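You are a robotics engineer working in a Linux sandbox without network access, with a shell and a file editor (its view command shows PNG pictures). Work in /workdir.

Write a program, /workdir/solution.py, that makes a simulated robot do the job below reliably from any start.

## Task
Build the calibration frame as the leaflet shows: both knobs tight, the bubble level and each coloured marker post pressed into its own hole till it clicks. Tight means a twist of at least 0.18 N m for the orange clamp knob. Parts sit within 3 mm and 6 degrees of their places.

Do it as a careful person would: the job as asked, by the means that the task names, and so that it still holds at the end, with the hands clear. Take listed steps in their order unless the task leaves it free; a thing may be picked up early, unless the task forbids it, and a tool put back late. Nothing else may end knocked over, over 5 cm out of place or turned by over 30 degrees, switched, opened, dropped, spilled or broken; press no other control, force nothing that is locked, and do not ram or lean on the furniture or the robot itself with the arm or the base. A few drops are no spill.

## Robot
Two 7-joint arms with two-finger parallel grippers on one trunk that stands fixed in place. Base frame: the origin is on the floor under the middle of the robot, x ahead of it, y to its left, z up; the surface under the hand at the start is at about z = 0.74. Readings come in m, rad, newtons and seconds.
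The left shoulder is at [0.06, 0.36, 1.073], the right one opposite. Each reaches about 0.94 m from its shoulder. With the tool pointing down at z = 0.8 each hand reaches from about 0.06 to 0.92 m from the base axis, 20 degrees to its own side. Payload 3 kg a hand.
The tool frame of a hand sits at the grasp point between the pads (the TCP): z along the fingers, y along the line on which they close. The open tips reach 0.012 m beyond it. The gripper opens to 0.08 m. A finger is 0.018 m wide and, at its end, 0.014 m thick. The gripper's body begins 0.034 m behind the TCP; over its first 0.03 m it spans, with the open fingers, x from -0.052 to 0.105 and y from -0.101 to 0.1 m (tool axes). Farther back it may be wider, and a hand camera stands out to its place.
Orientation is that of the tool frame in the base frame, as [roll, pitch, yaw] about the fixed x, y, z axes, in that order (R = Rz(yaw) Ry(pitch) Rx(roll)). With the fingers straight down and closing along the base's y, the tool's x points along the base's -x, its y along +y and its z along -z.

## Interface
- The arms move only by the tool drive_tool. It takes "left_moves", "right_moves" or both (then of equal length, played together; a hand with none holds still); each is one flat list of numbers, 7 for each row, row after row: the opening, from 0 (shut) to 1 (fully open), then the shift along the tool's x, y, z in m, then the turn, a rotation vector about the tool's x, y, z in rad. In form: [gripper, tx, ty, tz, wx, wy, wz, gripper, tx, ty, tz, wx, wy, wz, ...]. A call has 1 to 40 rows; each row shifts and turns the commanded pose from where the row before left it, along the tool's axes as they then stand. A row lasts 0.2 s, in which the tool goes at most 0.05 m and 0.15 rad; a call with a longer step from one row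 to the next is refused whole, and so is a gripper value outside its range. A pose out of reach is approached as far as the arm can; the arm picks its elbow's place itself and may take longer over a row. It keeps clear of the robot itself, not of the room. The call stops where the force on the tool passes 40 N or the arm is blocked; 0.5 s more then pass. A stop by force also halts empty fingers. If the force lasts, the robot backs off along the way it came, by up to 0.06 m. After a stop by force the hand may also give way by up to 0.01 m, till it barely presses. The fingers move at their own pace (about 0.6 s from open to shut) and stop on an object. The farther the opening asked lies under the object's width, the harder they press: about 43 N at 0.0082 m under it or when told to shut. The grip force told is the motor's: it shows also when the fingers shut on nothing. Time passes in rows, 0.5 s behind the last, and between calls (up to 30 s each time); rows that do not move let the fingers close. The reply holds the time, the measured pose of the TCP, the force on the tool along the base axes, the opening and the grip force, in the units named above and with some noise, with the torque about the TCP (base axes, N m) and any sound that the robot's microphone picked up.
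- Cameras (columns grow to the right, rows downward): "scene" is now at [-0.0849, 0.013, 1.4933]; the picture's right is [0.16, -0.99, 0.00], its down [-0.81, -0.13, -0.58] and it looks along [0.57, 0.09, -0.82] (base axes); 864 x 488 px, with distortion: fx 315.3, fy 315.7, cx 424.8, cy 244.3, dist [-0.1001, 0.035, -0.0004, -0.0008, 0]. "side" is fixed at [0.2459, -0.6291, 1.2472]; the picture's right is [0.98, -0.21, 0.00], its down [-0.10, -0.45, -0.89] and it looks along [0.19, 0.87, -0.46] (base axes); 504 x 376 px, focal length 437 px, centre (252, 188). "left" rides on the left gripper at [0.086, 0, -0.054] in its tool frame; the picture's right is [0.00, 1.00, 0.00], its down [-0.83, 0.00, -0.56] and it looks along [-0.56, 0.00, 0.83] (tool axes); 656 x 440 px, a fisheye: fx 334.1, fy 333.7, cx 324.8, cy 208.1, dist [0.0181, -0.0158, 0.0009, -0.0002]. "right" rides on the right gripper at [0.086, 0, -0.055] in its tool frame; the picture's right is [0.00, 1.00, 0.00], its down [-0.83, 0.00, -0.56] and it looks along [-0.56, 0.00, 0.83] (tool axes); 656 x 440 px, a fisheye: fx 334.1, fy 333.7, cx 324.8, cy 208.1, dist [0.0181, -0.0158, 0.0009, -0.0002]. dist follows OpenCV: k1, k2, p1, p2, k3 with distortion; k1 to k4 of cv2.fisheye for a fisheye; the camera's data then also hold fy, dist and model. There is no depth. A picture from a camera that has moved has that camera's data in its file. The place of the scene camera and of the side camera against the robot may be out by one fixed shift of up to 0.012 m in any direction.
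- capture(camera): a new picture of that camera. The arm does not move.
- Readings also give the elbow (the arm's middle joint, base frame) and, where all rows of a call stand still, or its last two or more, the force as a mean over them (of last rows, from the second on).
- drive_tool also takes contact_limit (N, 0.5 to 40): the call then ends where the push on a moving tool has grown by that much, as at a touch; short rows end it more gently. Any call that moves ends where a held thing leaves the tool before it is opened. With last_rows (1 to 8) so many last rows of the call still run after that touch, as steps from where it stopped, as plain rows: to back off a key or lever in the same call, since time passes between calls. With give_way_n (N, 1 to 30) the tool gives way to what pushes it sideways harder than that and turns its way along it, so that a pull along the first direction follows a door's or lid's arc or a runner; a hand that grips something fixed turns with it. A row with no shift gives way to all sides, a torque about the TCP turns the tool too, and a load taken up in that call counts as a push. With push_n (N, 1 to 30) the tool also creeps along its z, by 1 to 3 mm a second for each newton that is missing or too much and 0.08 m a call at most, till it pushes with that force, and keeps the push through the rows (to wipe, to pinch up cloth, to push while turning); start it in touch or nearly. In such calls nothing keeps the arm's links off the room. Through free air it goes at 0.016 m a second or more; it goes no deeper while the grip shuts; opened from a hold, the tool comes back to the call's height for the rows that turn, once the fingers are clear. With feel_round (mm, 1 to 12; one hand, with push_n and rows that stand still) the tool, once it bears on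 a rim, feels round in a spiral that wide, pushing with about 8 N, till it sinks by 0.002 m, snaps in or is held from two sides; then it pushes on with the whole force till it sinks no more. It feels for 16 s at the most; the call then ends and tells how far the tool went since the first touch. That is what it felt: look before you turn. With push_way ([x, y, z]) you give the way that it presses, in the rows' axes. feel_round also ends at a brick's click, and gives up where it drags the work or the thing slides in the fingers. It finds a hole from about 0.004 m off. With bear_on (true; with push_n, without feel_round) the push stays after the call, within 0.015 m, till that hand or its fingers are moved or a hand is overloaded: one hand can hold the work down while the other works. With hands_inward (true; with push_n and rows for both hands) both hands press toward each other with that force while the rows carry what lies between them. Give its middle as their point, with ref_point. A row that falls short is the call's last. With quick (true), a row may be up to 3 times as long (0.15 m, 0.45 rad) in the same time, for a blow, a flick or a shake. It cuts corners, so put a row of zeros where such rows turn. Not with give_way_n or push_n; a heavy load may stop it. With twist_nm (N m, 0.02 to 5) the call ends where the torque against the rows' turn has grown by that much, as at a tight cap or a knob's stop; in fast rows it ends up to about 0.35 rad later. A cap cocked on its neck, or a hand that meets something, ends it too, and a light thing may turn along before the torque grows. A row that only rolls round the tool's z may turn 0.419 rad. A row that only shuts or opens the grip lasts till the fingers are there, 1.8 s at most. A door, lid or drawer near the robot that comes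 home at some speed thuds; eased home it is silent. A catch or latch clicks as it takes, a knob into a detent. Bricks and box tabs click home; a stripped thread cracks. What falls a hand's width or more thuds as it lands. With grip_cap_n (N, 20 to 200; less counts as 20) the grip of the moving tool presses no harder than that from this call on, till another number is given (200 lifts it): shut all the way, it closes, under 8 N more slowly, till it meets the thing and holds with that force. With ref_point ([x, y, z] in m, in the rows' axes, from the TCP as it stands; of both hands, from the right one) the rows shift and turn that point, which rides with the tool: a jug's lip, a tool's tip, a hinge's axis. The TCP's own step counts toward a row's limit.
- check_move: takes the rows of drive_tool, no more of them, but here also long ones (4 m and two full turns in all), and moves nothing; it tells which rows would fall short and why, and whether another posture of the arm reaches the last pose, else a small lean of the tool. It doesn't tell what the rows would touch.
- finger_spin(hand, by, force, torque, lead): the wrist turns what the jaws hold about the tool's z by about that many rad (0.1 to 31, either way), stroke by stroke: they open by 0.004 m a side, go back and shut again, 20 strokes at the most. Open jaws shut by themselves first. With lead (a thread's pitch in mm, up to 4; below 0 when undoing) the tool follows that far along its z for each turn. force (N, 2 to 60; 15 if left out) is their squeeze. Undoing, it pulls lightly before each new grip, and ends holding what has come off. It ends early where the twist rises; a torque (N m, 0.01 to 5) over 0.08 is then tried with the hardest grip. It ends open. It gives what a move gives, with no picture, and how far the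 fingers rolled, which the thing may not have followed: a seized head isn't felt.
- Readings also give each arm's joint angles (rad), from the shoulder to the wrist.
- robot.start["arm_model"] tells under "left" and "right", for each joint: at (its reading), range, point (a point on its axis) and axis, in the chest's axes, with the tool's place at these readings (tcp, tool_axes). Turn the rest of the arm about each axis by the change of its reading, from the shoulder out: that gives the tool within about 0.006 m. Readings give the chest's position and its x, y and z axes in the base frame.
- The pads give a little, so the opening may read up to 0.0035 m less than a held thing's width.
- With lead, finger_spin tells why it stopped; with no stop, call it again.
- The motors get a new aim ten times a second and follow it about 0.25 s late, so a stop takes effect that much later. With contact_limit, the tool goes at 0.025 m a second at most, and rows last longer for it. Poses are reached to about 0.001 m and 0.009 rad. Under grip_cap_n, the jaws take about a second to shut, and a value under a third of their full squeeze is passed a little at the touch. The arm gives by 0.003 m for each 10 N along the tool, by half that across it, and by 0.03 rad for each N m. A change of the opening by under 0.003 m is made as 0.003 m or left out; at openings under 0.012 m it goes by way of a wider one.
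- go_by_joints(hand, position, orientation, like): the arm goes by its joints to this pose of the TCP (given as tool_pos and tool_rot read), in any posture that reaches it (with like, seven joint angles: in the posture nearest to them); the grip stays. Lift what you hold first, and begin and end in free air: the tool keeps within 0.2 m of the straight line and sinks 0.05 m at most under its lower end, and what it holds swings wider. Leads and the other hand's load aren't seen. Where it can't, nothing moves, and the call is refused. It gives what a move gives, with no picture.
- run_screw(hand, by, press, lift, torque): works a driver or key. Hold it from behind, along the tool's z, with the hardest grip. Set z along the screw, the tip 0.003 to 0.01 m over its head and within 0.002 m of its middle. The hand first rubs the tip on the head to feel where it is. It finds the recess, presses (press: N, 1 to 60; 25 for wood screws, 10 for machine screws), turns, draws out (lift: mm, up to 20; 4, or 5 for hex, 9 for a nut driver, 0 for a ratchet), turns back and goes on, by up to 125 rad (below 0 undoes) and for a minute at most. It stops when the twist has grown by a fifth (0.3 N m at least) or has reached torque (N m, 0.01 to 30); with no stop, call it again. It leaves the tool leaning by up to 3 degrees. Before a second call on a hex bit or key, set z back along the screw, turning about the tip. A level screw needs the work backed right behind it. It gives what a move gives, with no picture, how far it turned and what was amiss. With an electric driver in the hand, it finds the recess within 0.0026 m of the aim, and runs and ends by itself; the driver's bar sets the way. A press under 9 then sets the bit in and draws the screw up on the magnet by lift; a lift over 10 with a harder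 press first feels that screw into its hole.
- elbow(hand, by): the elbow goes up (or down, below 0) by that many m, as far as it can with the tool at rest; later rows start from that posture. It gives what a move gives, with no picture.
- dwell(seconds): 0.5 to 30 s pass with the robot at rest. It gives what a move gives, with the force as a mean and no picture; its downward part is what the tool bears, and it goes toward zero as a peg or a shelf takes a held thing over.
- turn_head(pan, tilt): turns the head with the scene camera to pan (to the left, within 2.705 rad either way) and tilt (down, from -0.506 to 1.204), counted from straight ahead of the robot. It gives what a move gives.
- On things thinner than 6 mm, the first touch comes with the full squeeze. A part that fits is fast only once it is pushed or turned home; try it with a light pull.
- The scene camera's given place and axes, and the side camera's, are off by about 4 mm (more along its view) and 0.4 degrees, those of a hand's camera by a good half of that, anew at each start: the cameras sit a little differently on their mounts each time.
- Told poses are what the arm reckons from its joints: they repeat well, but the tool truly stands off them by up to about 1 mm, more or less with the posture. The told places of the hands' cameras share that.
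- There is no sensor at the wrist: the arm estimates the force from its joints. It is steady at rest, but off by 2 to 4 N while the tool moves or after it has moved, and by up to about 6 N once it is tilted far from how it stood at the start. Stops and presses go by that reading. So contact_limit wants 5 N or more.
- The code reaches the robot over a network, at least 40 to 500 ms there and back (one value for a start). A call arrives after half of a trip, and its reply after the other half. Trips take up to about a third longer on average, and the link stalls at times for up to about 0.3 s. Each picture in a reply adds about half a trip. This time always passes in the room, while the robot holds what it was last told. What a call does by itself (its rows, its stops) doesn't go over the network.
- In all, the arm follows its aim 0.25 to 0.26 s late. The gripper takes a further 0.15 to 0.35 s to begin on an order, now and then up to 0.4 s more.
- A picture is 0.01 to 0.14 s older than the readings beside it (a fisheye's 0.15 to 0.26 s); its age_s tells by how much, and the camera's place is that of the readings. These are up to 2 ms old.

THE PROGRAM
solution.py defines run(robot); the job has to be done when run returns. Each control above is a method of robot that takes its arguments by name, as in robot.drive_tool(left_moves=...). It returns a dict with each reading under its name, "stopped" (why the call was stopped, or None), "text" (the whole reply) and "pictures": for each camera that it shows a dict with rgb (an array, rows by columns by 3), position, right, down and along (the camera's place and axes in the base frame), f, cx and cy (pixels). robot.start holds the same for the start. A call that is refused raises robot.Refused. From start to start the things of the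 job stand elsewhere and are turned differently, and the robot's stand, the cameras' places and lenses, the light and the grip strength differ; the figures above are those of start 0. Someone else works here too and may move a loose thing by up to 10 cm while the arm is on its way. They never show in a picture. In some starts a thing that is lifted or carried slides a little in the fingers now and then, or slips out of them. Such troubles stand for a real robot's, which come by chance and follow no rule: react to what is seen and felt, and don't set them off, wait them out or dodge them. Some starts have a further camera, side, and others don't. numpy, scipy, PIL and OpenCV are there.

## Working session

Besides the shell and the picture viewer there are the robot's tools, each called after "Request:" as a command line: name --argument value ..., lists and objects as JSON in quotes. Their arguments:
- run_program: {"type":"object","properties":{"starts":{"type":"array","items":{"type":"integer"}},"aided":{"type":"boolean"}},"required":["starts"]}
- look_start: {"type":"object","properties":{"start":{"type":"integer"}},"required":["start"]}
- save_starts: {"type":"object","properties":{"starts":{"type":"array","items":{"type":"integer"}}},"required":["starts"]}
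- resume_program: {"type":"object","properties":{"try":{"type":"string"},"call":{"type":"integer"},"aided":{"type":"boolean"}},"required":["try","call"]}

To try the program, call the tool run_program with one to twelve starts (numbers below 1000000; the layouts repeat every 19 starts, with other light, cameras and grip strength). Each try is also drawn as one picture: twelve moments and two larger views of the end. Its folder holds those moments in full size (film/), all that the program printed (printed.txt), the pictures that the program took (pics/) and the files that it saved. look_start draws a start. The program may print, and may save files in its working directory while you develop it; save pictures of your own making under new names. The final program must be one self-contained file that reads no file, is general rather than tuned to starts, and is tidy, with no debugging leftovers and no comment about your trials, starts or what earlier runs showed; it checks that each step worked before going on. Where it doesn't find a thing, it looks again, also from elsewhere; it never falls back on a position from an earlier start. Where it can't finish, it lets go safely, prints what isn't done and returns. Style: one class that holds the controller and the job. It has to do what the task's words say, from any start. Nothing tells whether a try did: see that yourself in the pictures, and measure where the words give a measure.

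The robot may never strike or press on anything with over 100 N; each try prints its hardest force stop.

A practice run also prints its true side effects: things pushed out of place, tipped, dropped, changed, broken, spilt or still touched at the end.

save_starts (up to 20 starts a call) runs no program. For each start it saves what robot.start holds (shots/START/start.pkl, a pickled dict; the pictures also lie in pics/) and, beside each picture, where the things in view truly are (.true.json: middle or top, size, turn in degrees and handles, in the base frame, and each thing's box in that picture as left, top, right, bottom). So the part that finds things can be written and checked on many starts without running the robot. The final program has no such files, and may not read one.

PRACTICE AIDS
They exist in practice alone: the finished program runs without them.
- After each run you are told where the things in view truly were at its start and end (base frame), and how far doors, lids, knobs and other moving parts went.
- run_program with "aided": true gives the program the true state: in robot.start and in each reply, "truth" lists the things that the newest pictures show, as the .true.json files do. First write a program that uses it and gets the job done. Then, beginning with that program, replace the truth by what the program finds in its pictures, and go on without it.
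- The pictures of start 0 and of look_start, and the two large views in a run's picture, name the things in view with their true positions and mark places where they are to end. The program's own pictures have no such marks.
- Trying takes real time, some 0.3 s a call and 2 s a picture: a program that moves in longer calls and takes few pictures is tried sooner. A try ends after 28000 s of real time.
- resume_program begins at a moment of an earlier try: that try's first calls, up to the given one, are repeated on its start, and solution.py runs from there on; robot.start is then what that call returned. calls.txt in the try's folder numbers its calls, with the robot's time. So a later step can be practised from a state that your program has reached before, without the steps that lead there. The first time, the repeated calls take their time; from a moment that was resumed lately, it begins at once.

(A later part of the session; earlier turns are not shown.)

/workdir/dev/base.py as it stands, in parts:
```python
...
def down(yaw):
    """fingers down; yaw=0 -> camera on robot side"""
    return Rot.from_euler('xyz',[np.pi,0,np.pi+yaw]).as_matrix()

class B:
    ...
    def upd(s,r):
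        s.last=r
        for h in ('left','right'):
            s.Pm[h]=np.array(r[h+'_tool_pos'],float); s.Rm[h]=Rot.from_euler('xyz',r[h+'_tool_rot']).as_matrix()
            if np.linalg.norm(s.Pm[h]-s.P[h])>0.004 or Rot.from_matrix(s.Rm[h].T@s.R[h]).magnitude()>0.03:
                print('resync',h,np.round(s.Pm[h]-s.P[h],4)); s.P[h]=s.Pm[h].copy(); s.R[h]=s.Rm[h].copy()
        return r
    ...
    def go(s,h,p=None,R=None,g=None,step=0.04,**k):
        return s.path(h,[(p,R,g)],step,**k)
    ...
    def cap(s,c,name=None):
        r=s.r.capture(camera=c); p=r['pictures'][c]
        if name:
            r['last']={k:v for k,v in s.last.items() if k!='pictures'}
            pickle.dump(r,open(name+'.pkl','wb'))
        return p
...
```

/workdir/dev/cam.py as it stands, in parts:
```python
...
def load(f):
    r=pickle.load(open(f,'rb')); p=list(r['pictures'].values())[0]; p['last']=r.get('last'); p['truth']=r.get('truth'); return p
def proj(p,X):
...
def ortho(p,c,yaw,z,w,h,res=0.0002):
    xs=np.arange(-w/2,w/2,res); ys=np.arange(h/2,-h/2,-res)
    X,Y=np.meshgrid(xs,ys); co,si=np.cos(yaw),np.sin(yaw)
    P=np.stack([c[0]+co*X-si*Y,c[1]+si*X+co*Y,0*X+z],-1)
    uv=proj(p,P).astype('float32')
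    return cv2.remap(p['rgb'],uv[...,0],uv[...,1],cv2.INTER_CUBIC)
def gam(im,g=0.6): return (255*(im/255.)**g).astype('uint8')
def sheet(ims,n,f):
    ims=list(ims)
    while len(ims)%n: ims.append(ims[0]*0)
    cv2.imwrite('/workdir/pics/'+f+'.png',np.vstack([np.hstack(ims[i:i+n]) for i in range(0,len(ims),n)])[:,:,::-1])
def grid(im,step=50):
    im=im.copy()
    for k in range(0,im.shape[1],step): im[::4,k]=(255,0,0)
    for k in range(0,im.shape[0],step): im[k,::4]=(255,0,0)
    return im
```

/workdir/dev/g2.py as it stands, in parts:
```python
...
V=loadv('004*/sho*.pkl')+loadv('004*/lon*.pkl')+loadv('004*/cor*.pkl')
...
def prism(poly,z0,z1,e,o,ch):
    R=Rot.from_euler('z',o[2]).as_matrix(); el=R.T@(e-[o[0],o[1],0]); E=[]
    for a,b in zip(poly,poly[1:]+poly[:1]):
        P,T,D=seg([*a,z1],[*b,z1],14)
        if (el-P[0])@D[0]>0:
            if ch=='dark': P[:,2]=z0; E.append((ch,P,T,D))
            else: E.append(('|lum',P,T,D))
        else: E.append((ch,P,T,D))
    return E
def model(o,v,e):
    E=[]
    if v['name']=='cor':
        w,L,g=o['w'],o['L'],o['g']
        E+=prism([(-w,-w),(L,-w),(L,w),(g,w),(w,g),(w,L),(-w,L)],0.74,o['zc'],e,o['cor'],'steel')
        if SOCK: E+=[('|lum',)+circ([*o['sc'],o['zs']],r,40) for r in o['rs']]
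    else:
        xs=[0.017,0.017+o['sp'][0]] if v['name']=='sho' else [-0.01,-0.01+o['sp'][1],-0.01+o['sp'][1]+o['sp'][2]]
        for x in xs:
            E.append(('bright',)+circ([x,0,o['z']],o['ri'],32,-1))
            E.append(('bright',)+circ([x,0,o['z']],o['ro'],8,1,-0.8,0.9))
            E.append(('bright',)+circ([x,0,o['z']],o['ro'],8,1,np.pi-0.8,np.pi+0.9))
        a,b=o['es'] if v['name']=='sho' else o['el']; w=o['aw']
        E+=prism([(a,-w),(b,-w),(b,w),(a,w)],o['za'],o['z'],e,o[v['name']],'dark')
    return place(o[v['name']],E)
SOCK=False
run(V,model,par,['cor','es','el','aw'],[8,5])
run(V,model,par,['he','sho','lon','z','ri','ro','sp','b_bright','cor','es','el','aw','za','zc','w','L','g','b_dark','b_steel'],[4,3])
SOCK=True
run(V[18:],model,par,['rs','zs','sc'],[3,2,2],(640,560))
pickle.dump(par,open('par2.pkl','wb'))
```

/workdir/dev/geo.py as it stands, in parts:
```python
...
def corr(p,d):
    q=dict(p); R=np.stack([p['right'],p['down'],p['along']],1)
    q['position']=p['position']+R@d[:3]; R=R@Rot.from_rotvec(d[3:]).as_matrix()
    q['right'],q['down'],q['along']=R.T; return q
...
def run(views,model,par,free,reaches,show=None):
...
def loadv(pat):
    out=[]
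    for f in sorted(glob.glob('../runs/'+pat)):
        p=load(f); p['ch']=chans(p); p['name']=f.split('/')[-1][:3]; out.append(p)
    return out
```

View /workdir/pics/fit.png

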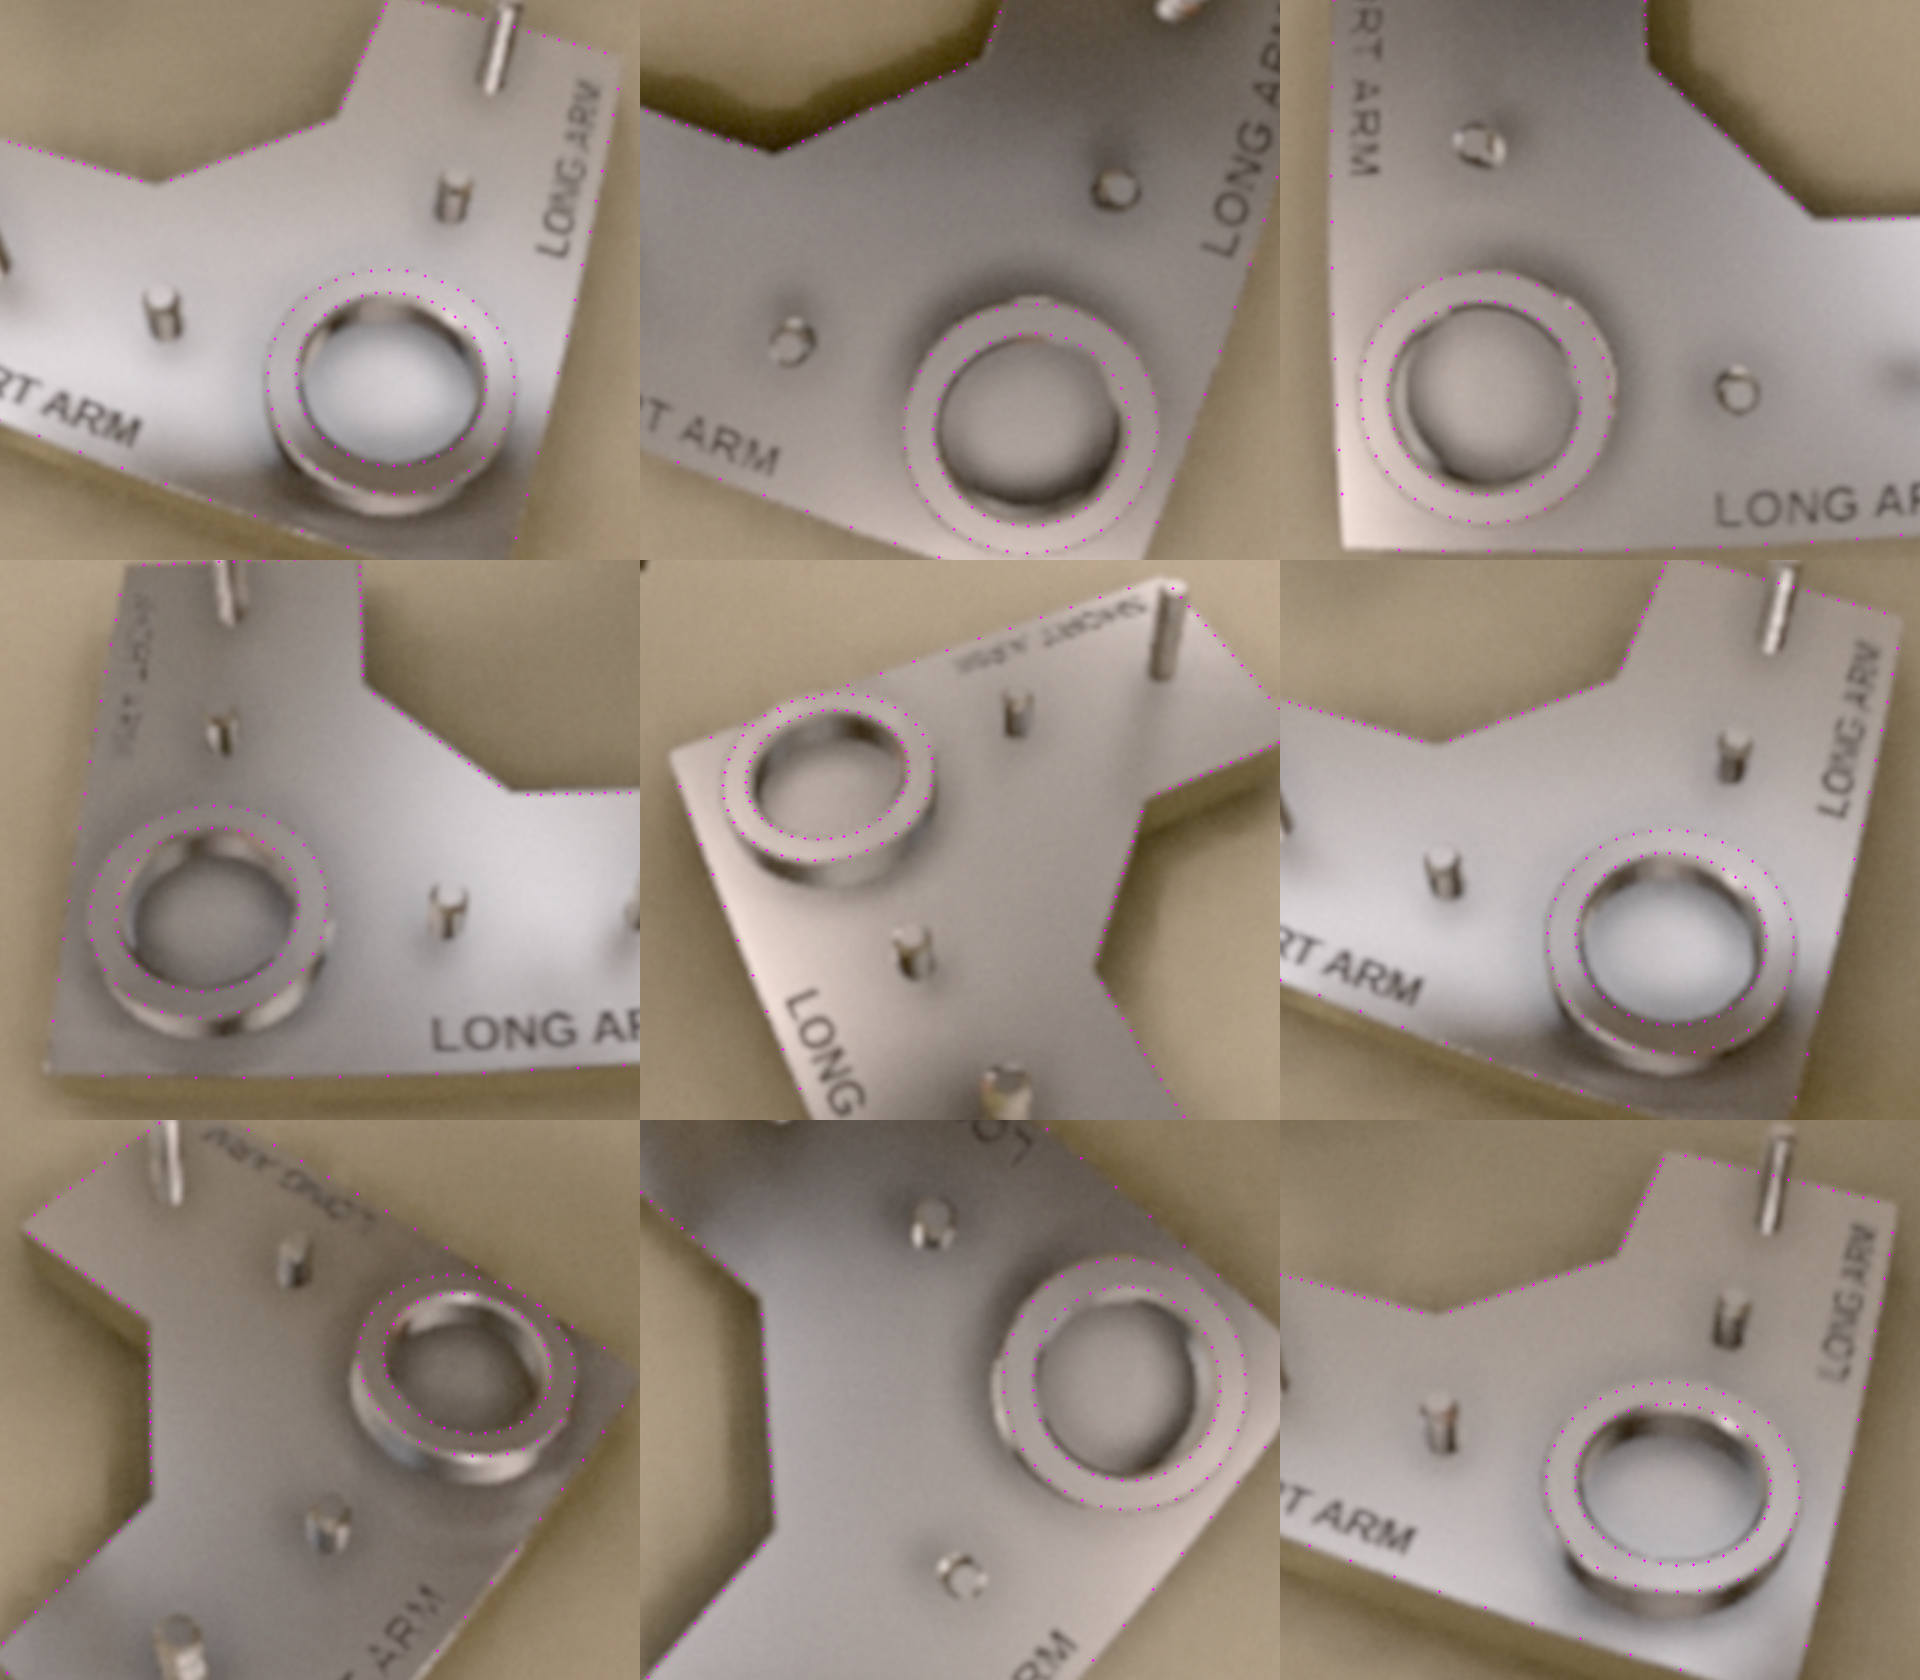

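```bash
cd /workdir/dev; cat > g3.py <<'EOF'
exec(open('g2.py').read().split('SOCK=False')[0].replace("else: E.append(('|lum',P,T,D))","else: E.append((ch,P,T,D))"))
par=pickle.load(open('par2.pkl','rb')); SOCK=False
par.update(es=np.array([-0.0755,0.0755]),el=np.array([-0.1105,0.1105]),aw=0.013,w=0.025,L=0.086,zc=0.754,za=0.754,z=0.766,r0=np.array([0.0185,-0.009]))
src=open('g2.py').read(); src=src[src.index('def model'):src.index('SOCK=False')].replace('0.017',"o['r0'][0]").replace('-0.01',"o['r0'][1]"); exec(src)
run(V,model,par,['he','sho','lon','ri','ro','sp','r0','b_bright','cor','g','b_dark','b_steel'],[5,3,2])
pickle.dump(par,open('par3.pkl','wb'))
def avg(vs,o,c,z,w,h,res=0.0001):
    R=Rot.from_euler('z',o[2]); cc=R.apply([*c,0])[:2]+o[:2]
    return np.mean([ortho(corr(v,par['he']),cc,o[2],z,w,h,res) for v in vs],0)
a=avg([V[1],V[2],V[7]],par['sho'],(-0.04,0),0.766,0.08,0.03); b=avg([V[i] for i in (10,11,16)],par['lon'],(-0.07,0),0.766,0.08,0.03)
c=avg(V[18:],par['cor'],(0.05,0),0.754,0.08,0.03); d=avg(V[18:],par['cor'],(0.05,0),0.777,0.08,0.03); e=avg(V[18:],par['cor'],(0.05,0),0.762,0.08,0.03)
o=par['cor']+[0,0,np.pi/2]; f=avg(V[18:],o,(0.05,0),0.754,0.08,0.03); g=avg(V[18:],o,(0.05,0),0.777,0.08,0.03); h=avg([V[1],V[2],V[7]],par['sho'],(0.04,0),0.766,0.08,0.03)
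sheet([grid(x,100) for x in [gam(a,0.4),gam(b,0.4),gam(c),gam(f),gam(d),gam(g),gam(e),gam(h,0.4)]],2,'o1')
EOF
python3 g3.py
```

```text
res [0.36, 0.16, 0.12, 0.16, 0.2, 0.15, 0.3, 0.15, 0.23, 0.19, 0.14, 0.34, 0.13, 0.16, 0.15, 0.23, 0.09, 0.26, 0.21, 0.37, 0.41, 0.7, 0.48, 0.36, 0.57, 0.38, 0.2]
he [ 0.00188  0.00045  0.00051 -0.00282  0.00138 -0.00763]
sho [0.58157 0.20304 1.63223]
lon [ 0.49776  0.42074 -2.95419]
ri 0.00842
ro 0.01068
sp [0.0401  0.05004 0.05297]
r0 [ 0.0185  -0.00934]
b_bright 0.34737
cor [ 0.43401  0.07178 -0.33756]
g 0.05034
b_dark 0.04796
b_steel 0.46375
```

View /workdir/pics/o1.png

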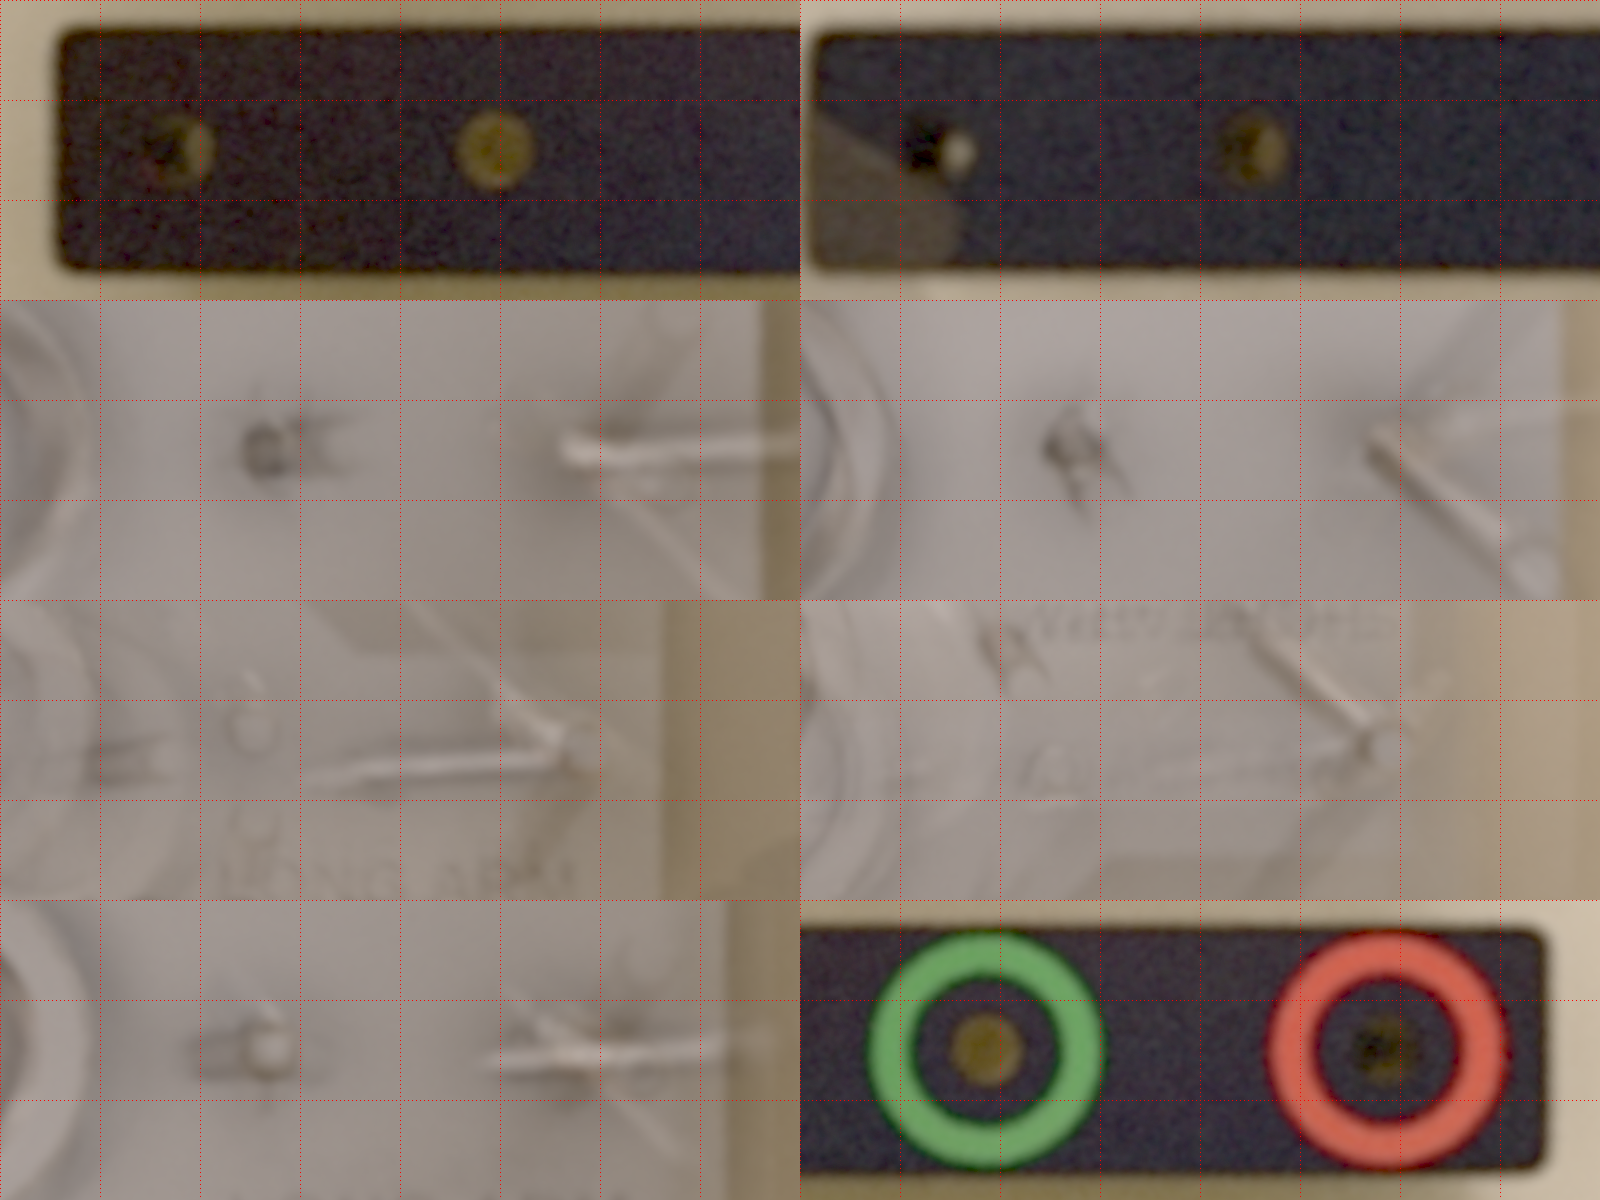

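```bash
cd /workdir/dev; cat > g4.py <<'EOF'
from geo import *
par=pickle.load(open('par3.pkl','rb')); he=par['he']
def plane(p,o,ex,ey,w,h,res):
    X,Y=np.meshgrid(np.arange(w[0],w[1],res),np.arange(h[1],h[0],-res))
    uv=proj(p,o+X[...,None]*ex+Y[...,None]*ey).astype('float32')
    return cv2.remap(p['rgb'],uv[...,0],uv[...,1],cv2.INTER_CUBIC)
ims=[]
Y=loadv('004*/yel*.pkl'); G=loadv('004*/gre*.pkl'); K=loadv('004*/kno*.pkl')
ims.append(ortho(corr(Y[1],he),[0.47,-0.094],np.radians(-140),0.7485,0.12,0.04,0.0001))
ims.append(ortho(corr(G[1],he),[0.333,-0.087],np.radians(146),0.7485,0.12,0.04,0.0001))
ims.append(np.hstack([ortho(corr(K[i],he),[0.433,0.245],0,0.753,0.04,0.04,0.0001) for i in (1,0,2)]))
p=loadv('005*/red_03.pkl')[0]
for x in (0.447,0.543): ims.append(plane(p,np.array([x,-0.18,0.74]),np.array([0,0,1.]),np.array([1.,0,0]),(0,0.12),(-0.02,0.02),0.0001))
p=loadv('005*/whi_07.pkl')[0]
for x in (0.591,): ims.append(plane(p,np.array([x,-0.18,0.74]),np.array([0,0,1.]),np.array([1.,0,0]),(0,0.12),(-0.02,0.02),0.0001))
L=loadv('005*/lev*.pkl')
ims.append(np.hstack([ortho(L[i],[0.559,-0.128],0,0.76,0.04,0.04,0.0001) for i in (1,0,2)]))
ims.append(ortho(L[1],[0.495,-0.18],0,0.755,0.3,0.1,0.00025))
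ims=[cv2.resize(grid(gam(i[:400,:1200]),100),(960,320),interpolation=cv2.INTER_AREA) for i in ims]
sheet(ims,2,'o1')
EOF
python3 g4.py
```

```text
(no output)
```

View /workdir/pics/o1.png

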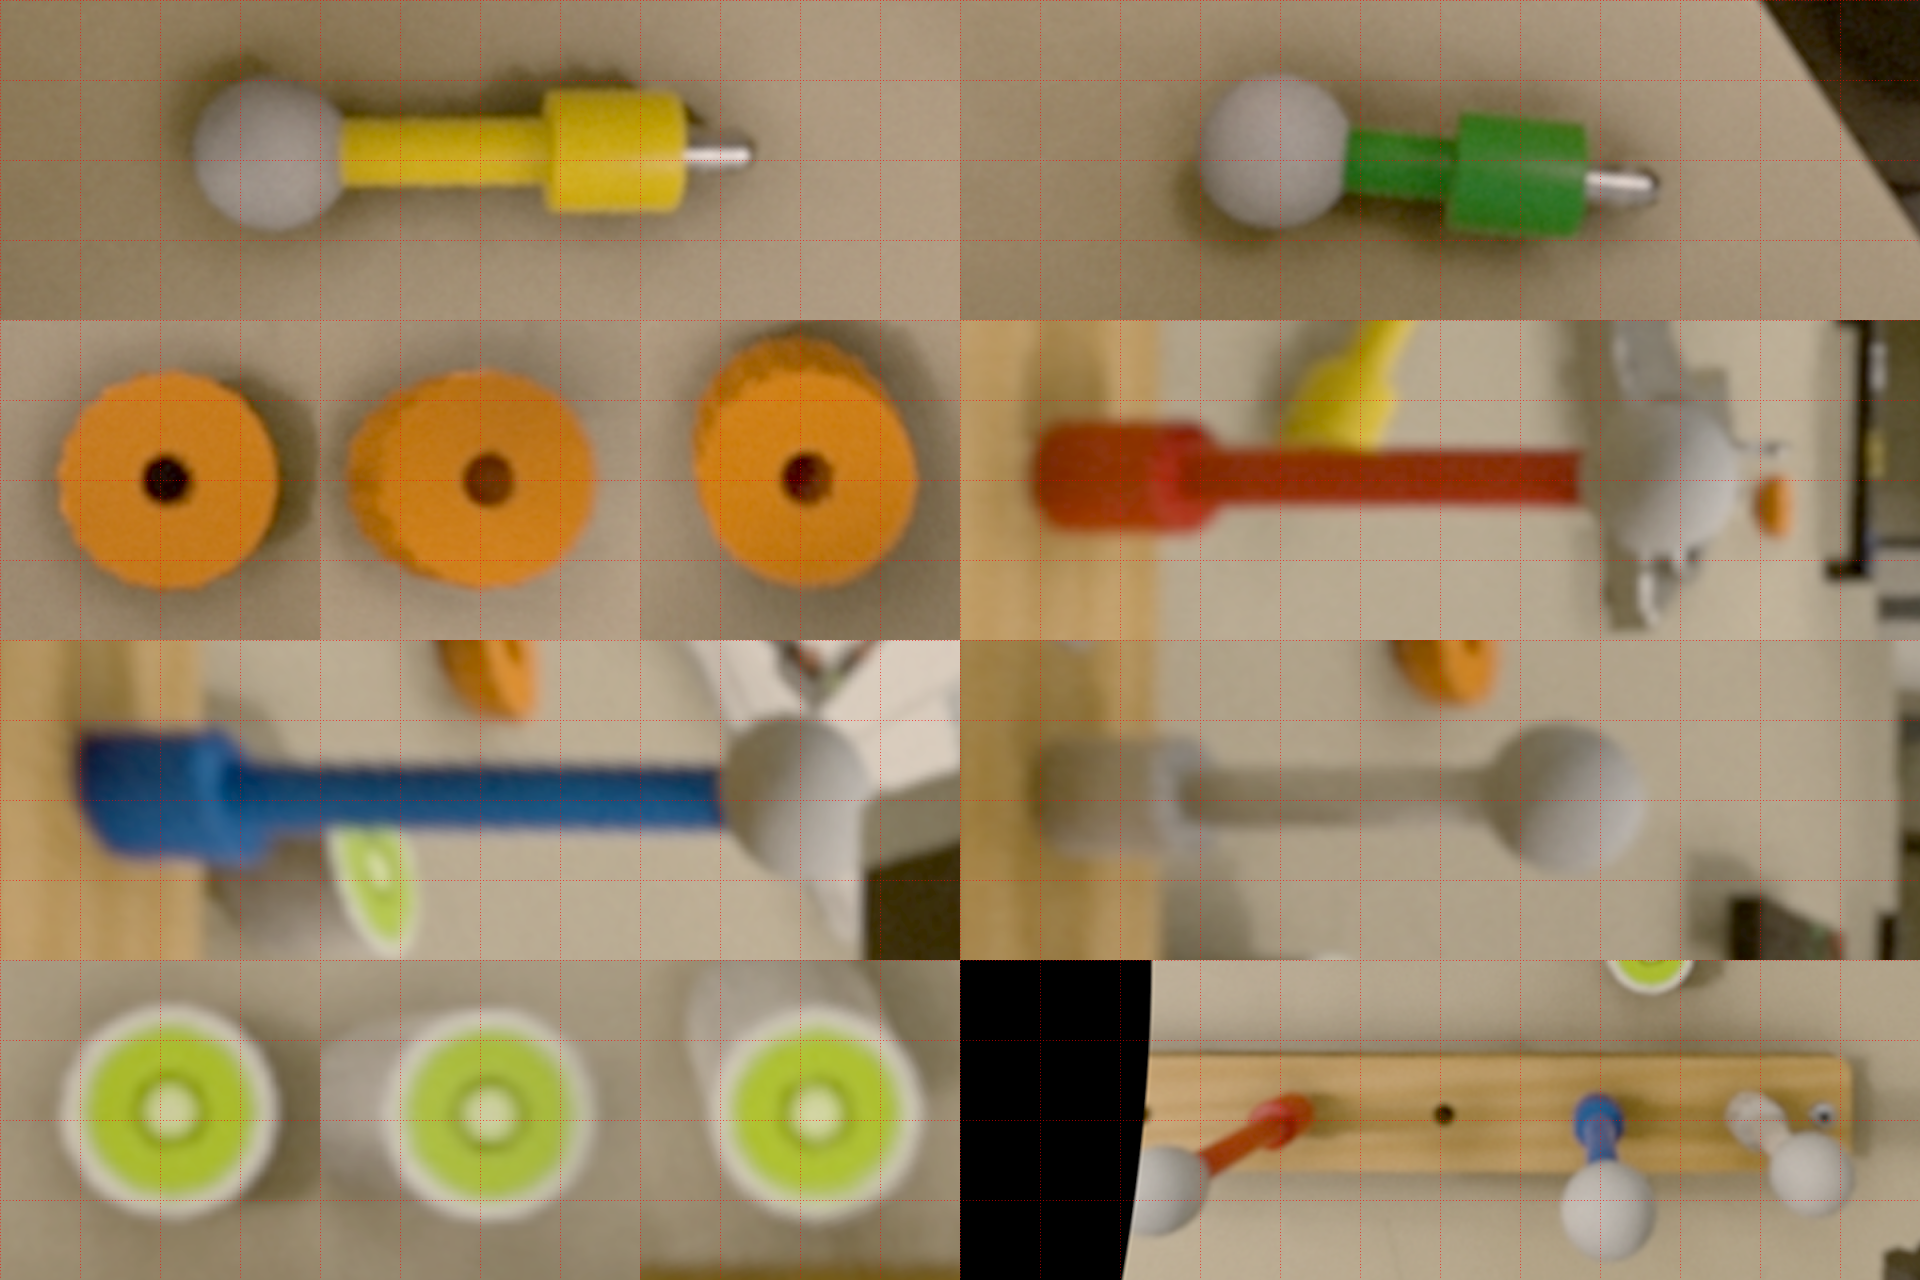

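```bash
cd /workdir; cat >> dev/base.py <<'EOF'
    def say(s,tag,h,r=None):
        r=r or s.last
        ex=[l for l in r['text'].split('\n') if not any(l.startswith(k) for k in ('time','left','right','chest','head'))]
        print(f"{tag} t={r['time']} p={r[h+'_tool_pos']} e={np.round((s.Pm[h]-s.P[h])*1000,1)} F={r[h+'_ft_force']} M={r[h+'_ft_torque']} o={r[h+'_opening']} g={r[h+'_finger_force']} stop={r['stopped']} {ex}")
    def grip(s,h,g,**k):
        s.g[h]=g; return s.upd(s.r.drive_tool(**{h+'_moves':[g,0,0,0,0,0,0]},**k))
    def sync(s,h):
        s.P[h]=s.Pm[h].copy(); s.R[h]=s.Rm[h].copy()
    def settle(s,h,p,n=3):
        for i in range(n):
            e=np.array(p)-s.Pm[h]
            if np.linalg.norm(e[:2])<0.0003: break
            s.go(h,s.P[h]+e)
def at(o,x,y,z): return np.array([o[0]+np.cos(o[2])*x-np.sin(o[2])*y,o[1]+np.sin(o[2])*x+np.cos(o[2])*y,0.74+z])
COR=(0.43401,0.07178,-0.33756)
EOF
cat dev/base.py > solution.py; cat >> solution.py <<'EOF'
def run(robot):
    b=B(robot); h='left'
    b.go('right',[0.35,-0.45,1.1],down(0))
    LON=(0.49776,0.42074,-2.95419); gx=0.078
    p=at(LON,gx-0.1345,0,0.0272); R=down(LON[2])
    b.go(h,[*p[:2],0.9],R,0.6); b.go(h,p+[0,0,0.03]); b.settle(h,p+[0,0,0.03]); b.go(h,b.P[h]-[0,0,0.03],contact_limit=8); b.say('down',h)
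    b.grip(h,0); b.say('grip',h); b.cap(h,'hold0')
    b.go(h,p+[0,0,0.06]); b.say('up',h); b.upd(robot.dwell(seconds=1)); b.say('dwell',h); b.cap(h,'hold1')
    R=down(COR[2]+np.pi-2*np.pi*0) ; R=down(COR[2])
    b.go(h,at(COR,gx,0,0.09),R); 
    for dx,dy in [(0,0),(0.001,0),(0,0.001),(0,-0.0015),(-0.002,0),(0,0.003),(0,0)]:
        q=at(COR,gx+dx,dy,0.0272+0.028)
        b.go(h,q,R); b.settle(h,q); print('---',dx,dy,np.round((b.Pm[h]-q)*1000,1))
        if (dx,dy)==(0,0): b.cap(h,'over')
        r=b.go(h,b.P[h]-[0,0,0.03],step=0.003,contact_limit=8); b.say('down',h); print(np.round((b.Pm[h]-at(COR,gx,0,0.0272))*1000,1),[t for t in r['truth'] if 'steel' in t['name'] or 'long' in t['name']])
        if r['stopped']: b.sync(h)
        if (dx,dy)!=(0,0) or not hasattr(b,'f'): b.go(h,b.P[h]*[1,1,0]+[0,0,q[2]],step=0.005); b.say('up',h); b.f=1
    b.grip(h,0.6); b.say('open',h); b.go(h,b.P[h]+[0,0,0.08]); b.cap(h,'seated')
    K=np.array([0.433,0.245,0.74+0.0135])
    b.go(h,K+[0,0,0.1],down(0),0.6); b.go(h,K+[0,0,0.02]); b.go(h,K,contact_limit=8); b.say('down',h); b.grip(h,0); b.say('grip',h)
    b.go(h,K+[0,0,0.07]); b.cap(h,'knob0')
    q=at(COR,0.069,0,0.037+0.0135+0.003); b.go(h,q+[0,0,0.02]); b.go(h,q); b.settle(h,q); b.cap(h,'knob1')
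    r=b.go(h,b.P[h]-[0,0,0.015],step=0.002,contact_limit=6); b.say('down',h); print(np.round((b.Pm[h]-q)*1000,1)); b.cap(h,'knob2')
    for i in range(4):
        r=b.upd(robot.finger_spin(hand=h,by=31,force=15,torque=0.3,lead=1.0)); b.say('spin',h); print(r['text']); b.sync(h); b.cap(h,f'knob{3+i}')
EOF
```

```text
(no output)
```

Request:
run_program --starts '[0]' --aided true

```text
start 0: the program ran to its end; ended at 77 s after 67 calls; force stops 0; side effects: cf long is still touched; picture: runs/006_start0/film.png
truly, at the start (base frame, m): steel corner piece middle [0.472, 0.091, 0.758], turned -19.0 degrees; long frame arm middle [0.497, 0.421, 0.753], turned -169.0 degrees; short frame arm middle [0.581, 0.203, 0.753], turned 93.0 degrees; orange clamp knob middle [0.638, -0.062, 0.746], turned -18.0 degrees; orange clamp knob middle [0.433, 0.245, 0.746], turned 123.0 degrees; bubble level middle [0.559, -0.128, 0.75], turned 56.0 degrees; yellow marker post middle [0.47, -0.094, 0.748], turned -140.0 degrees; red marker post middle [0.447, -0.18, 0.791], turned 180.0 degrees; green marker post middle [0.333, -0.087, 0.748], turned 146.0 degrees; blue marker post middle [0.543, -0.18, 0.797], turned 180.0 degrees; white marker post middle [0.591, -0.18, 0.785], turned 180.0 degrees; calibration frame leaflet middle [0.829, 0.103, 0.873], turned -92.0 degrees
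truly, at the end (base frame, m): steel corner piece middle [0.472, 0.091, 0.758], turned -19.0 degrees; long frame arm middle [0.566, 0.039, 0.762], turned -14.0 degrees; short frame arm middle [0.581, 0.203, 0.753], turned 93.0 degrees; orange clamp knob middle [0.638, -0.062, 0.746], turned -18.0 degrees; orange clamp knob middle [0.484, 0.268, 0.746], turned 129.0 degrees; bubble level middle [0.559, -0.128, 0.75], turned 56.0 degrees; yellow marker post middle [0.47, -0.094, 0.748], turned -140.0 degrees; red marker post middle [0.447, -0.18, 0.791], turned 180.0 degrees; green marker post middle [0.333, -0.087, 0.748], turned 146.0 degrees; blue marker post middle [0.543, -0.18, 0.797], turned 180.0 degrees; white marker post middle [0.591, -0.18, 0.785], turned 180.0 degrees; calibration frame leaflet middle [0.829, 0.103, 0.873], turned -92.0 degrees; white spacer middle [0.395, -0.475, 0.753], turned -90.0 degrees; white spacer middle [0.395, -0.53, 0.753], turned -90.0 degrees; battery pack middle [0.485, -0.5, 0.751], turned -90.0 degrees; gear motor middle [0.485, -0.623, 0.752], turned 90.0 degrees
chest position: [-0.0001, -0.0003, 1.0731]
chest axes: [[1.0, 0.0, 0.0], [0.0, 1.0, 0.0], [0.0, 0.0, 1.0]]
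head pan, tilt: [0.162, 0.955]
fingers rolled: 0.0
strokes: 0
stopped: the jaws are shut, and hold nothing
spin t=75.0 p=[0.4991, 0.0494, 0.795] e=[0. 0. 0.] F=[-0.1, -0.4, -0.2] M=[-0.04, -0.08, -0.03] o=0.0 g=33.3 stop=the jaws are shut, and hold nothing ['fingers rolled: 0.0', 'strokes: 0', 'stopped: the jaws are shut, and hold nothing']
time: 75.0
left_tool_pos: [0.4991, 0.0494, 0.795]
left_tool_rot: [-3.138, 0.003, -3.139]
left_ft_force: [-0.1, -0.4, -0.2]
left_mean force: [-0.13, -0.35, -0.24]
left_ft_torque: [-0.04, -0.08, -0.03]
left_opening: 0.0
left_finger_force: 33.3
left_joint angles: [0.946, 0.492, -0.297, 2.241, 0.332, 0.443, 0.386]
left_elbow: [0.2077, 0.1971, 1.3139]
right_tool_pos: [0.35, -0.4496, 1.1003]
right_tool_rot: [-3.141, 0.0, 3.14]
right_ft_force: [0.4, -1.3, -1.4]
right_mean force: [0.31, -1.33, -1.29]
right_ft_torque: [0.13, 0.07, 0.01]
right_opening: 0.0799
right_finger_force: 0.1
right_joint angles: [0.007, -0.85, -0.258, 2.705, -0.201, 1.276, -0.105]
right_elbow: [-0.1249, -0.3821, 1.3408]
chest position: [-0.0001, -0.0003, 1.0731]
chest axes: [[1.0, 0.0, 0.0], [0.0, 1.0, 0.0], [0.0, 0.0, 1.0]]
head pan, tilt: [0.162, 0.955]
fingers rolled: 0.0
strokes: 0
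stopped: the jaws are shut, and hold nothing
spin t=77.3 p=[0.4991, 0.0494, 0.795] e=[0. 0. 0.] F=[-0.1, -0.3, -0.2] M=[-0.02, -0.07, -0.01] o=0.0 g=33.2 stop=the jaws are shut, and hold nothing ['fingers rolled: 0.0', 'strokes: 0', 'stopped: the jaws are shut, and hold nothing']
time: 77.3
left_tool_pos: [0.4991, 0.0494, 0.795]
left_tool_rot: [-3.138, 0.003, -3.139]
left_ft_force: [-0.1, -0.3, -0.2]
left_mean force: [-0.15, -0.36, -0.24]
left_ft_torque: [-0.02, -0.07, -0.01]
left_opening: 0.0
left_finger_force: 33.2
left_joint angles: [0.946, 0.492, -0.297, 2.241, 0.332, 0.443, 0.386]
left_elbow: [0.2077, 0.1971, 1.3139]
right_tool_pos: [0.35, -0.4496, 1.1003]
right_tool_rot: [-3.141, 0.0, 3.14]
right_ft_force: [0.3, -1.3, -1.3]
right_mean force: [0.32, -1.33, -1.28]
right_ft_torque: [0.12, 0.08, 0.01]
right_opening: 0.0799
right_finger_force: 0.1
right_joint angles: [0.007, -0.85, -0.258, 2.705, -0.201, 1.276, -0.105]
right_elbow: [-0.1249, -0.3821, 1.3408]
chest position: [-0.0001, -0.0003, 1.0731]
chest axes: [[1.0, 0.0, 0.0], [0.0, 1.0, 0.0], [0.0, 0.0, 1.0]]
head pan, tilt: [0.162, 0.955]
fingers rolled: 0.0
strokes: 0
stopped: the jaws are shut, and hold nothing
```

```bash
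cd /workdir/runs/006_start0; head -42 printed.txt | cut -c1-420; cd /workdir/dev; python3 -c "
from cam import *
D='../runs/006_start0/'
sheet([gam(load(D+n+'.pkl')['rgb'][::-1,::-1]) for n in ['hold0','hold1','over','seated','knob0','knob1']],3,'o1')
"
```

```text
down t=12.1 p=[0.554, 0.4311, 0.7671] e=[0.5 0.1 0.6] F=[0.2, -0.3, 0.4] M=[0.02, 0.02, -0.03] o=0.0481 g=0.0 stop=None []
grip t=13.8 p=[0.5538, 0.4312, 0.7668] e=[0.3 0.2 0.3] F=[0.5, -0.3, 0.8] M=[-0.02, 0.05, -0.02] o=0.0255 g=42.7 stop=None []
up t=14.9 p=[0.5532, 0.4314, 0.8265] e=[-0.1  0.1 -0.7] F=[0.4, 0.0, -3.2] M=[0.06, -0.03, -0.1] o=0.0255 g=42.8 stop=None []
dwell t=16.5 p=[0.5533, 0.4316, 0.8274] e=[0.  0.3 0.2] F=[-0.2, -0.2, -3.2] M=[0.02, -0.08, -0.13] o=0.0255 g=42.6 stop=None []
--- 0 0 [-0.   0.2 -0.2]
resync left [-0.0003  0.0007  0.0248]
STOP stopped in row 4 (left hand): the force on the tool changed by as much as was asked; the commanded pose now lies on the row's line, as far along as the tool got
down t=23.9 p=[0.5073, 0.0466, 0.79] e=[0. 0. 0.] F=[0.0, 0.8, -2.1] M=[0.0, 0.15, -0.2] o=0.0255 g=43.0 stop=stopped in row 4 (left hand): the force on the tool changed by as much as was asked; the commanded pose now lies on the row's line, as far along as the tool got ["stopped in row 4 (left hand): the force on the tool changed by as much as was asked; the commanded pose now lies on the row's line, as far along as
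[-0.3  0.7 22.8] [{'name': 'steel corner piece', 'centre': [0.472, 0.091, 0.758], 'size': [0.111, 0.111, 0.037], 'yaw': -19.0, 'tilt': 0, 'foot_top_z': [0.74, 0.777]}, {'name': 'long frame arm', 'centre': [0.562, 0.026, 0.776], 'size': [0.221, 0.026, 0.026], 'yaw': -20.0, 'tilt': 0, 'foot_top_z': [0.763, 0.789]}]
up t=24.9 p=[0.507, 0.0463, 0.7946] e=[-0.3 -0.3 -0.6] F=[0.3, 0.0, -2.5] M=[-0.05, 0.22, -0.07] o=0.0255 g=43.2 stop=None []
--- 0.001 0 [ 0.  -0.1  0.1]
resync left [ 0.0002 -0.0004  0.0247]
STOP stopped in row 4 (left hand): the force on the tool changed by as much as was asked; the commanded pose now lies on the row's line, as far along as the tool got
down t=27.0 p=[0.5088, 0.0452, 0.7899] e=[0. 0. 0.] F=[1.0, -0.5, -0.9] M=[-0.02, 0.18, -0.04] o=0.0255 g=42.9 stop=stopped in row 4 (left hand): the force on the tool changed by as much as was asked; the commanded pose now lies on the row's line, as far along as the tool got ["stopped in row 4 (left hand): the force on the tool changed by as much as was asked; the commanded pose now lies on the row's line, as far al
[ 1.2 -0.7 22.7] [{'name': 'steel corner piece', 'centre': [0.472, 0.091, 0.758], 'size': [0.111, 0.111, 0.037], 'yaw': -19.0, 'tilt': 0, 'foot_top_z': [0.74, 0.777]}, {'name': 'long frame arm', 'centre': [0.563, 0.025, 0.775], 'size': [0.221, 0.026, 0.026], 'yaw': -20.0, 'tilt': 1, 'foot_top_z': [0.761, 0.789]}]
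up t=28.0 p=[0.5085, 0.0454, 0.7946] e=[-0.3  0.2 -0.6] F=[0.1, -0.1, -3.0] M=[-0.08, 0.09, -0.06] o=0.0255 g=42.8 stop=None []
--- 0 0.001 [ 0.1  0.2 -0.2]
resync left [ 0.0001 -0.0001  0.0245]
STOP stopped in row 5 (left hand): the force on the tool changed by as much as was asked; the commanded pose now lies on the row's line, as far along as the tool got
down t=31.0 p=[0.508, 0.0465, 0.7899] e=[0. 0. 0.] F=[1.2, -0.9, -1.1] M=[0.06, 0.2, -0.13] o=0.0255 g=42.6 stop=stopped in row 5 (left hand): the force on the tool changed by as much as was asked; the commanded pose now lies on the row's line, as far along as the tool got ["stopped in row 5 (left hand): the force on the tool changed by as much as was asked; the commanded pose now lies on the row's line, as far along
[ 0.4  0.6 22.7] [{'name': 'steel corner piece', 'centre': [0.472, 0.091, 0.758], 'size': [0.111, 0.111, 0.037], 'yaw': -19.0, 'tilt': 0, 'foot_top_z': [0.74, 0.777]}, {'name': 'long frame arm', 'centre': [0.563, 0.027, 0.776], 'size': [0.221, 0.026, 0.026], 'yaw': -20.0, 'tilt': 0, 'foot_top_z': [0.763, 0.789]}]
up t=32.0 p=[0.5074, 0.0471, 0.7946] e=[-0.6  0.6 -0.6] F=[0.4, -0.6, -2.7] M=[0.06, 0.28, -0.2] o=0.0255 g=42.5 stop=None []
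--- 0 -0.0015 [ 0.1 -0.8 -0.2]
resync left [-0.     -0.      0.0242]
STOP stopped in row 5 (left hand): the force on the tool changed by as much as was asked; the commanded pose now lies on the row's line, as far along as the tool got
down t=36.7 p=[0.5072, 0.044, 0.7896] e=[0. 0. 0.] F=[0.3, -0.2, -1.9] M=[0.05, 0.24, -0.17] o=0.0255 g=42.7 stop=stopped in row 5 (left hand): the force on the tool changed by as much as was asked; the commanded pose now lies on the row's line, as far along as the tool got ["stopped in row 5 (left hand): the force on the tool changed by as much as was asked; the commanded pose now lies on the row's line, as far alon
[-0.4 -1.9 22.4] [{'name': 'steel corner piece', 'centre': [0.472, 0.091, 0.758], 'size': [0.111, 0.111, 0.037], 'yaw': -19.0, 'tilt': 0, 'foot_top_z': [0.74, 0.777]}, {'name': 'long frame arm', 'centre': [0.562, 0.024, 0.776], 'size': [0.221, 0.026, 0.026], 'yaw': -20.0, 'tilt': 0, 'foot_top_z': [0.762, 0.789]}]
up t=37.7 p=[0.5069, 0.0443, 0.7951] e=[-0.3  0.3 -0.1] F=[-0.3, 0.0, -3.9] M=[-0.08, 0.07, -0.05] o=0.0255 g=42.9 stop=None []
--- -0.002 0 [ 0.3 -0.3  0.1]
STOP stopped in row 11 (left hand): the force on the tool changed by as much as was asked; the commanded pose now lies on the row's line, as far along as the tool got
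down t=44.1 p=[0.5051, 0.0466, 0.7672] e=[-1.   0.5  1.6] F=[-0.2, 0.1, -2.1] M=[-0.06, 0.03, -0.07] o=0.0255 g=42.7 stop=stopped in row 11 (left hand): the force on the tool changed by as much as was asked; the commanded pose now lies on the row's line, as far along as the tool got ["stopped in row 11 (left hand): the force on the tool changed by as much as was asked; the commanded pose now lies on the row's line, a
[-2.5  0.7  0. ] [{'name': 'steel corner piece', 'centre': [0.472, 0.091, 0.758], 'size': [0.111, 0.111, 0.037], 'yaw': -19.0, 'tilt': 0, 'foot_top_z': [0.74, 0.777]}, {'name': 'long frame arm', 'centre': [0.56, 0.027, 0.753], 'size': [0.221, 0.026, 0.026], 'yaw': -19.0, 'tilt': 0, 'foot_top_z': [0.74, 0.766]}]
up t=45.9 p=[0.5054, 0.0467, 0.7947] e=[ 0.3  0.1 -0.5] F=[-1.1, 1.0, -3.5] M=[-0.14, -0.09, -0.08] o=0.0255 g=43.3 stop=None []
--- 0 0.003 [ 0.2 -0.2 -0.8]
resync left [ 0.0002 -0.0006  0.0246]
STOP stopped in row 5 (left hand): the force on the tool changed by as much as was asked; the commanded pose now lies on the row's line, as far along as the tool got
down t=48.2 p=[0.5088, 0.0482, 0.7898] e=[0. 0. 0.] F=[0.0, 0.7, -0.4] M=[0.04, 0.19, -0.08] o=0.0255 g=42.7 stop=stopped in row 5 (left hand): the force on the tool changed by as much as was asked; the commanded pose now lies on the row's line, as far along as the tool got ["stopped in row 5 (left hand): the force on the tool changed by as much as was asked; the commanded pose now lies on the row's line, as far alon
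[ 1.2  2.3 22.6] [{'name': 'steel corner piece', 'centre': [0.472, 0.091, 0.758], 'size': [0.111, 0.111, 0.037], 'yaw': -19.0, 'tilt': 0, 'foot_top_z': [0.74, 0.777]}, {'name': 'long frame arm', 'centre': [0.563, 0.028, 0.775], 'size': [0.221, 0.026, 0.026], 'yaw': -20.0, 'tilt': 1, 'foot_top_z': [0.761, 0.79]}]
up t=49.2 p=[0.5089, 0.0485, 0.7951] e=[ 0.1  0.3 -0.1] F=[-0.6, -0.1, -2.3] M=[-0.02, 0.09, -0.12] o=0.0255 g=43.3 stop=None []
--- 0 0 [ 0.2 -0.2 -0.4]
resync left [ 0.0003 -0.0001  0.0244]
STOP stopped in row 5 (left hand): the force on the tool changed by as much as was asked; the commanded pose now lies on the row's line, as far along as the tool got
```

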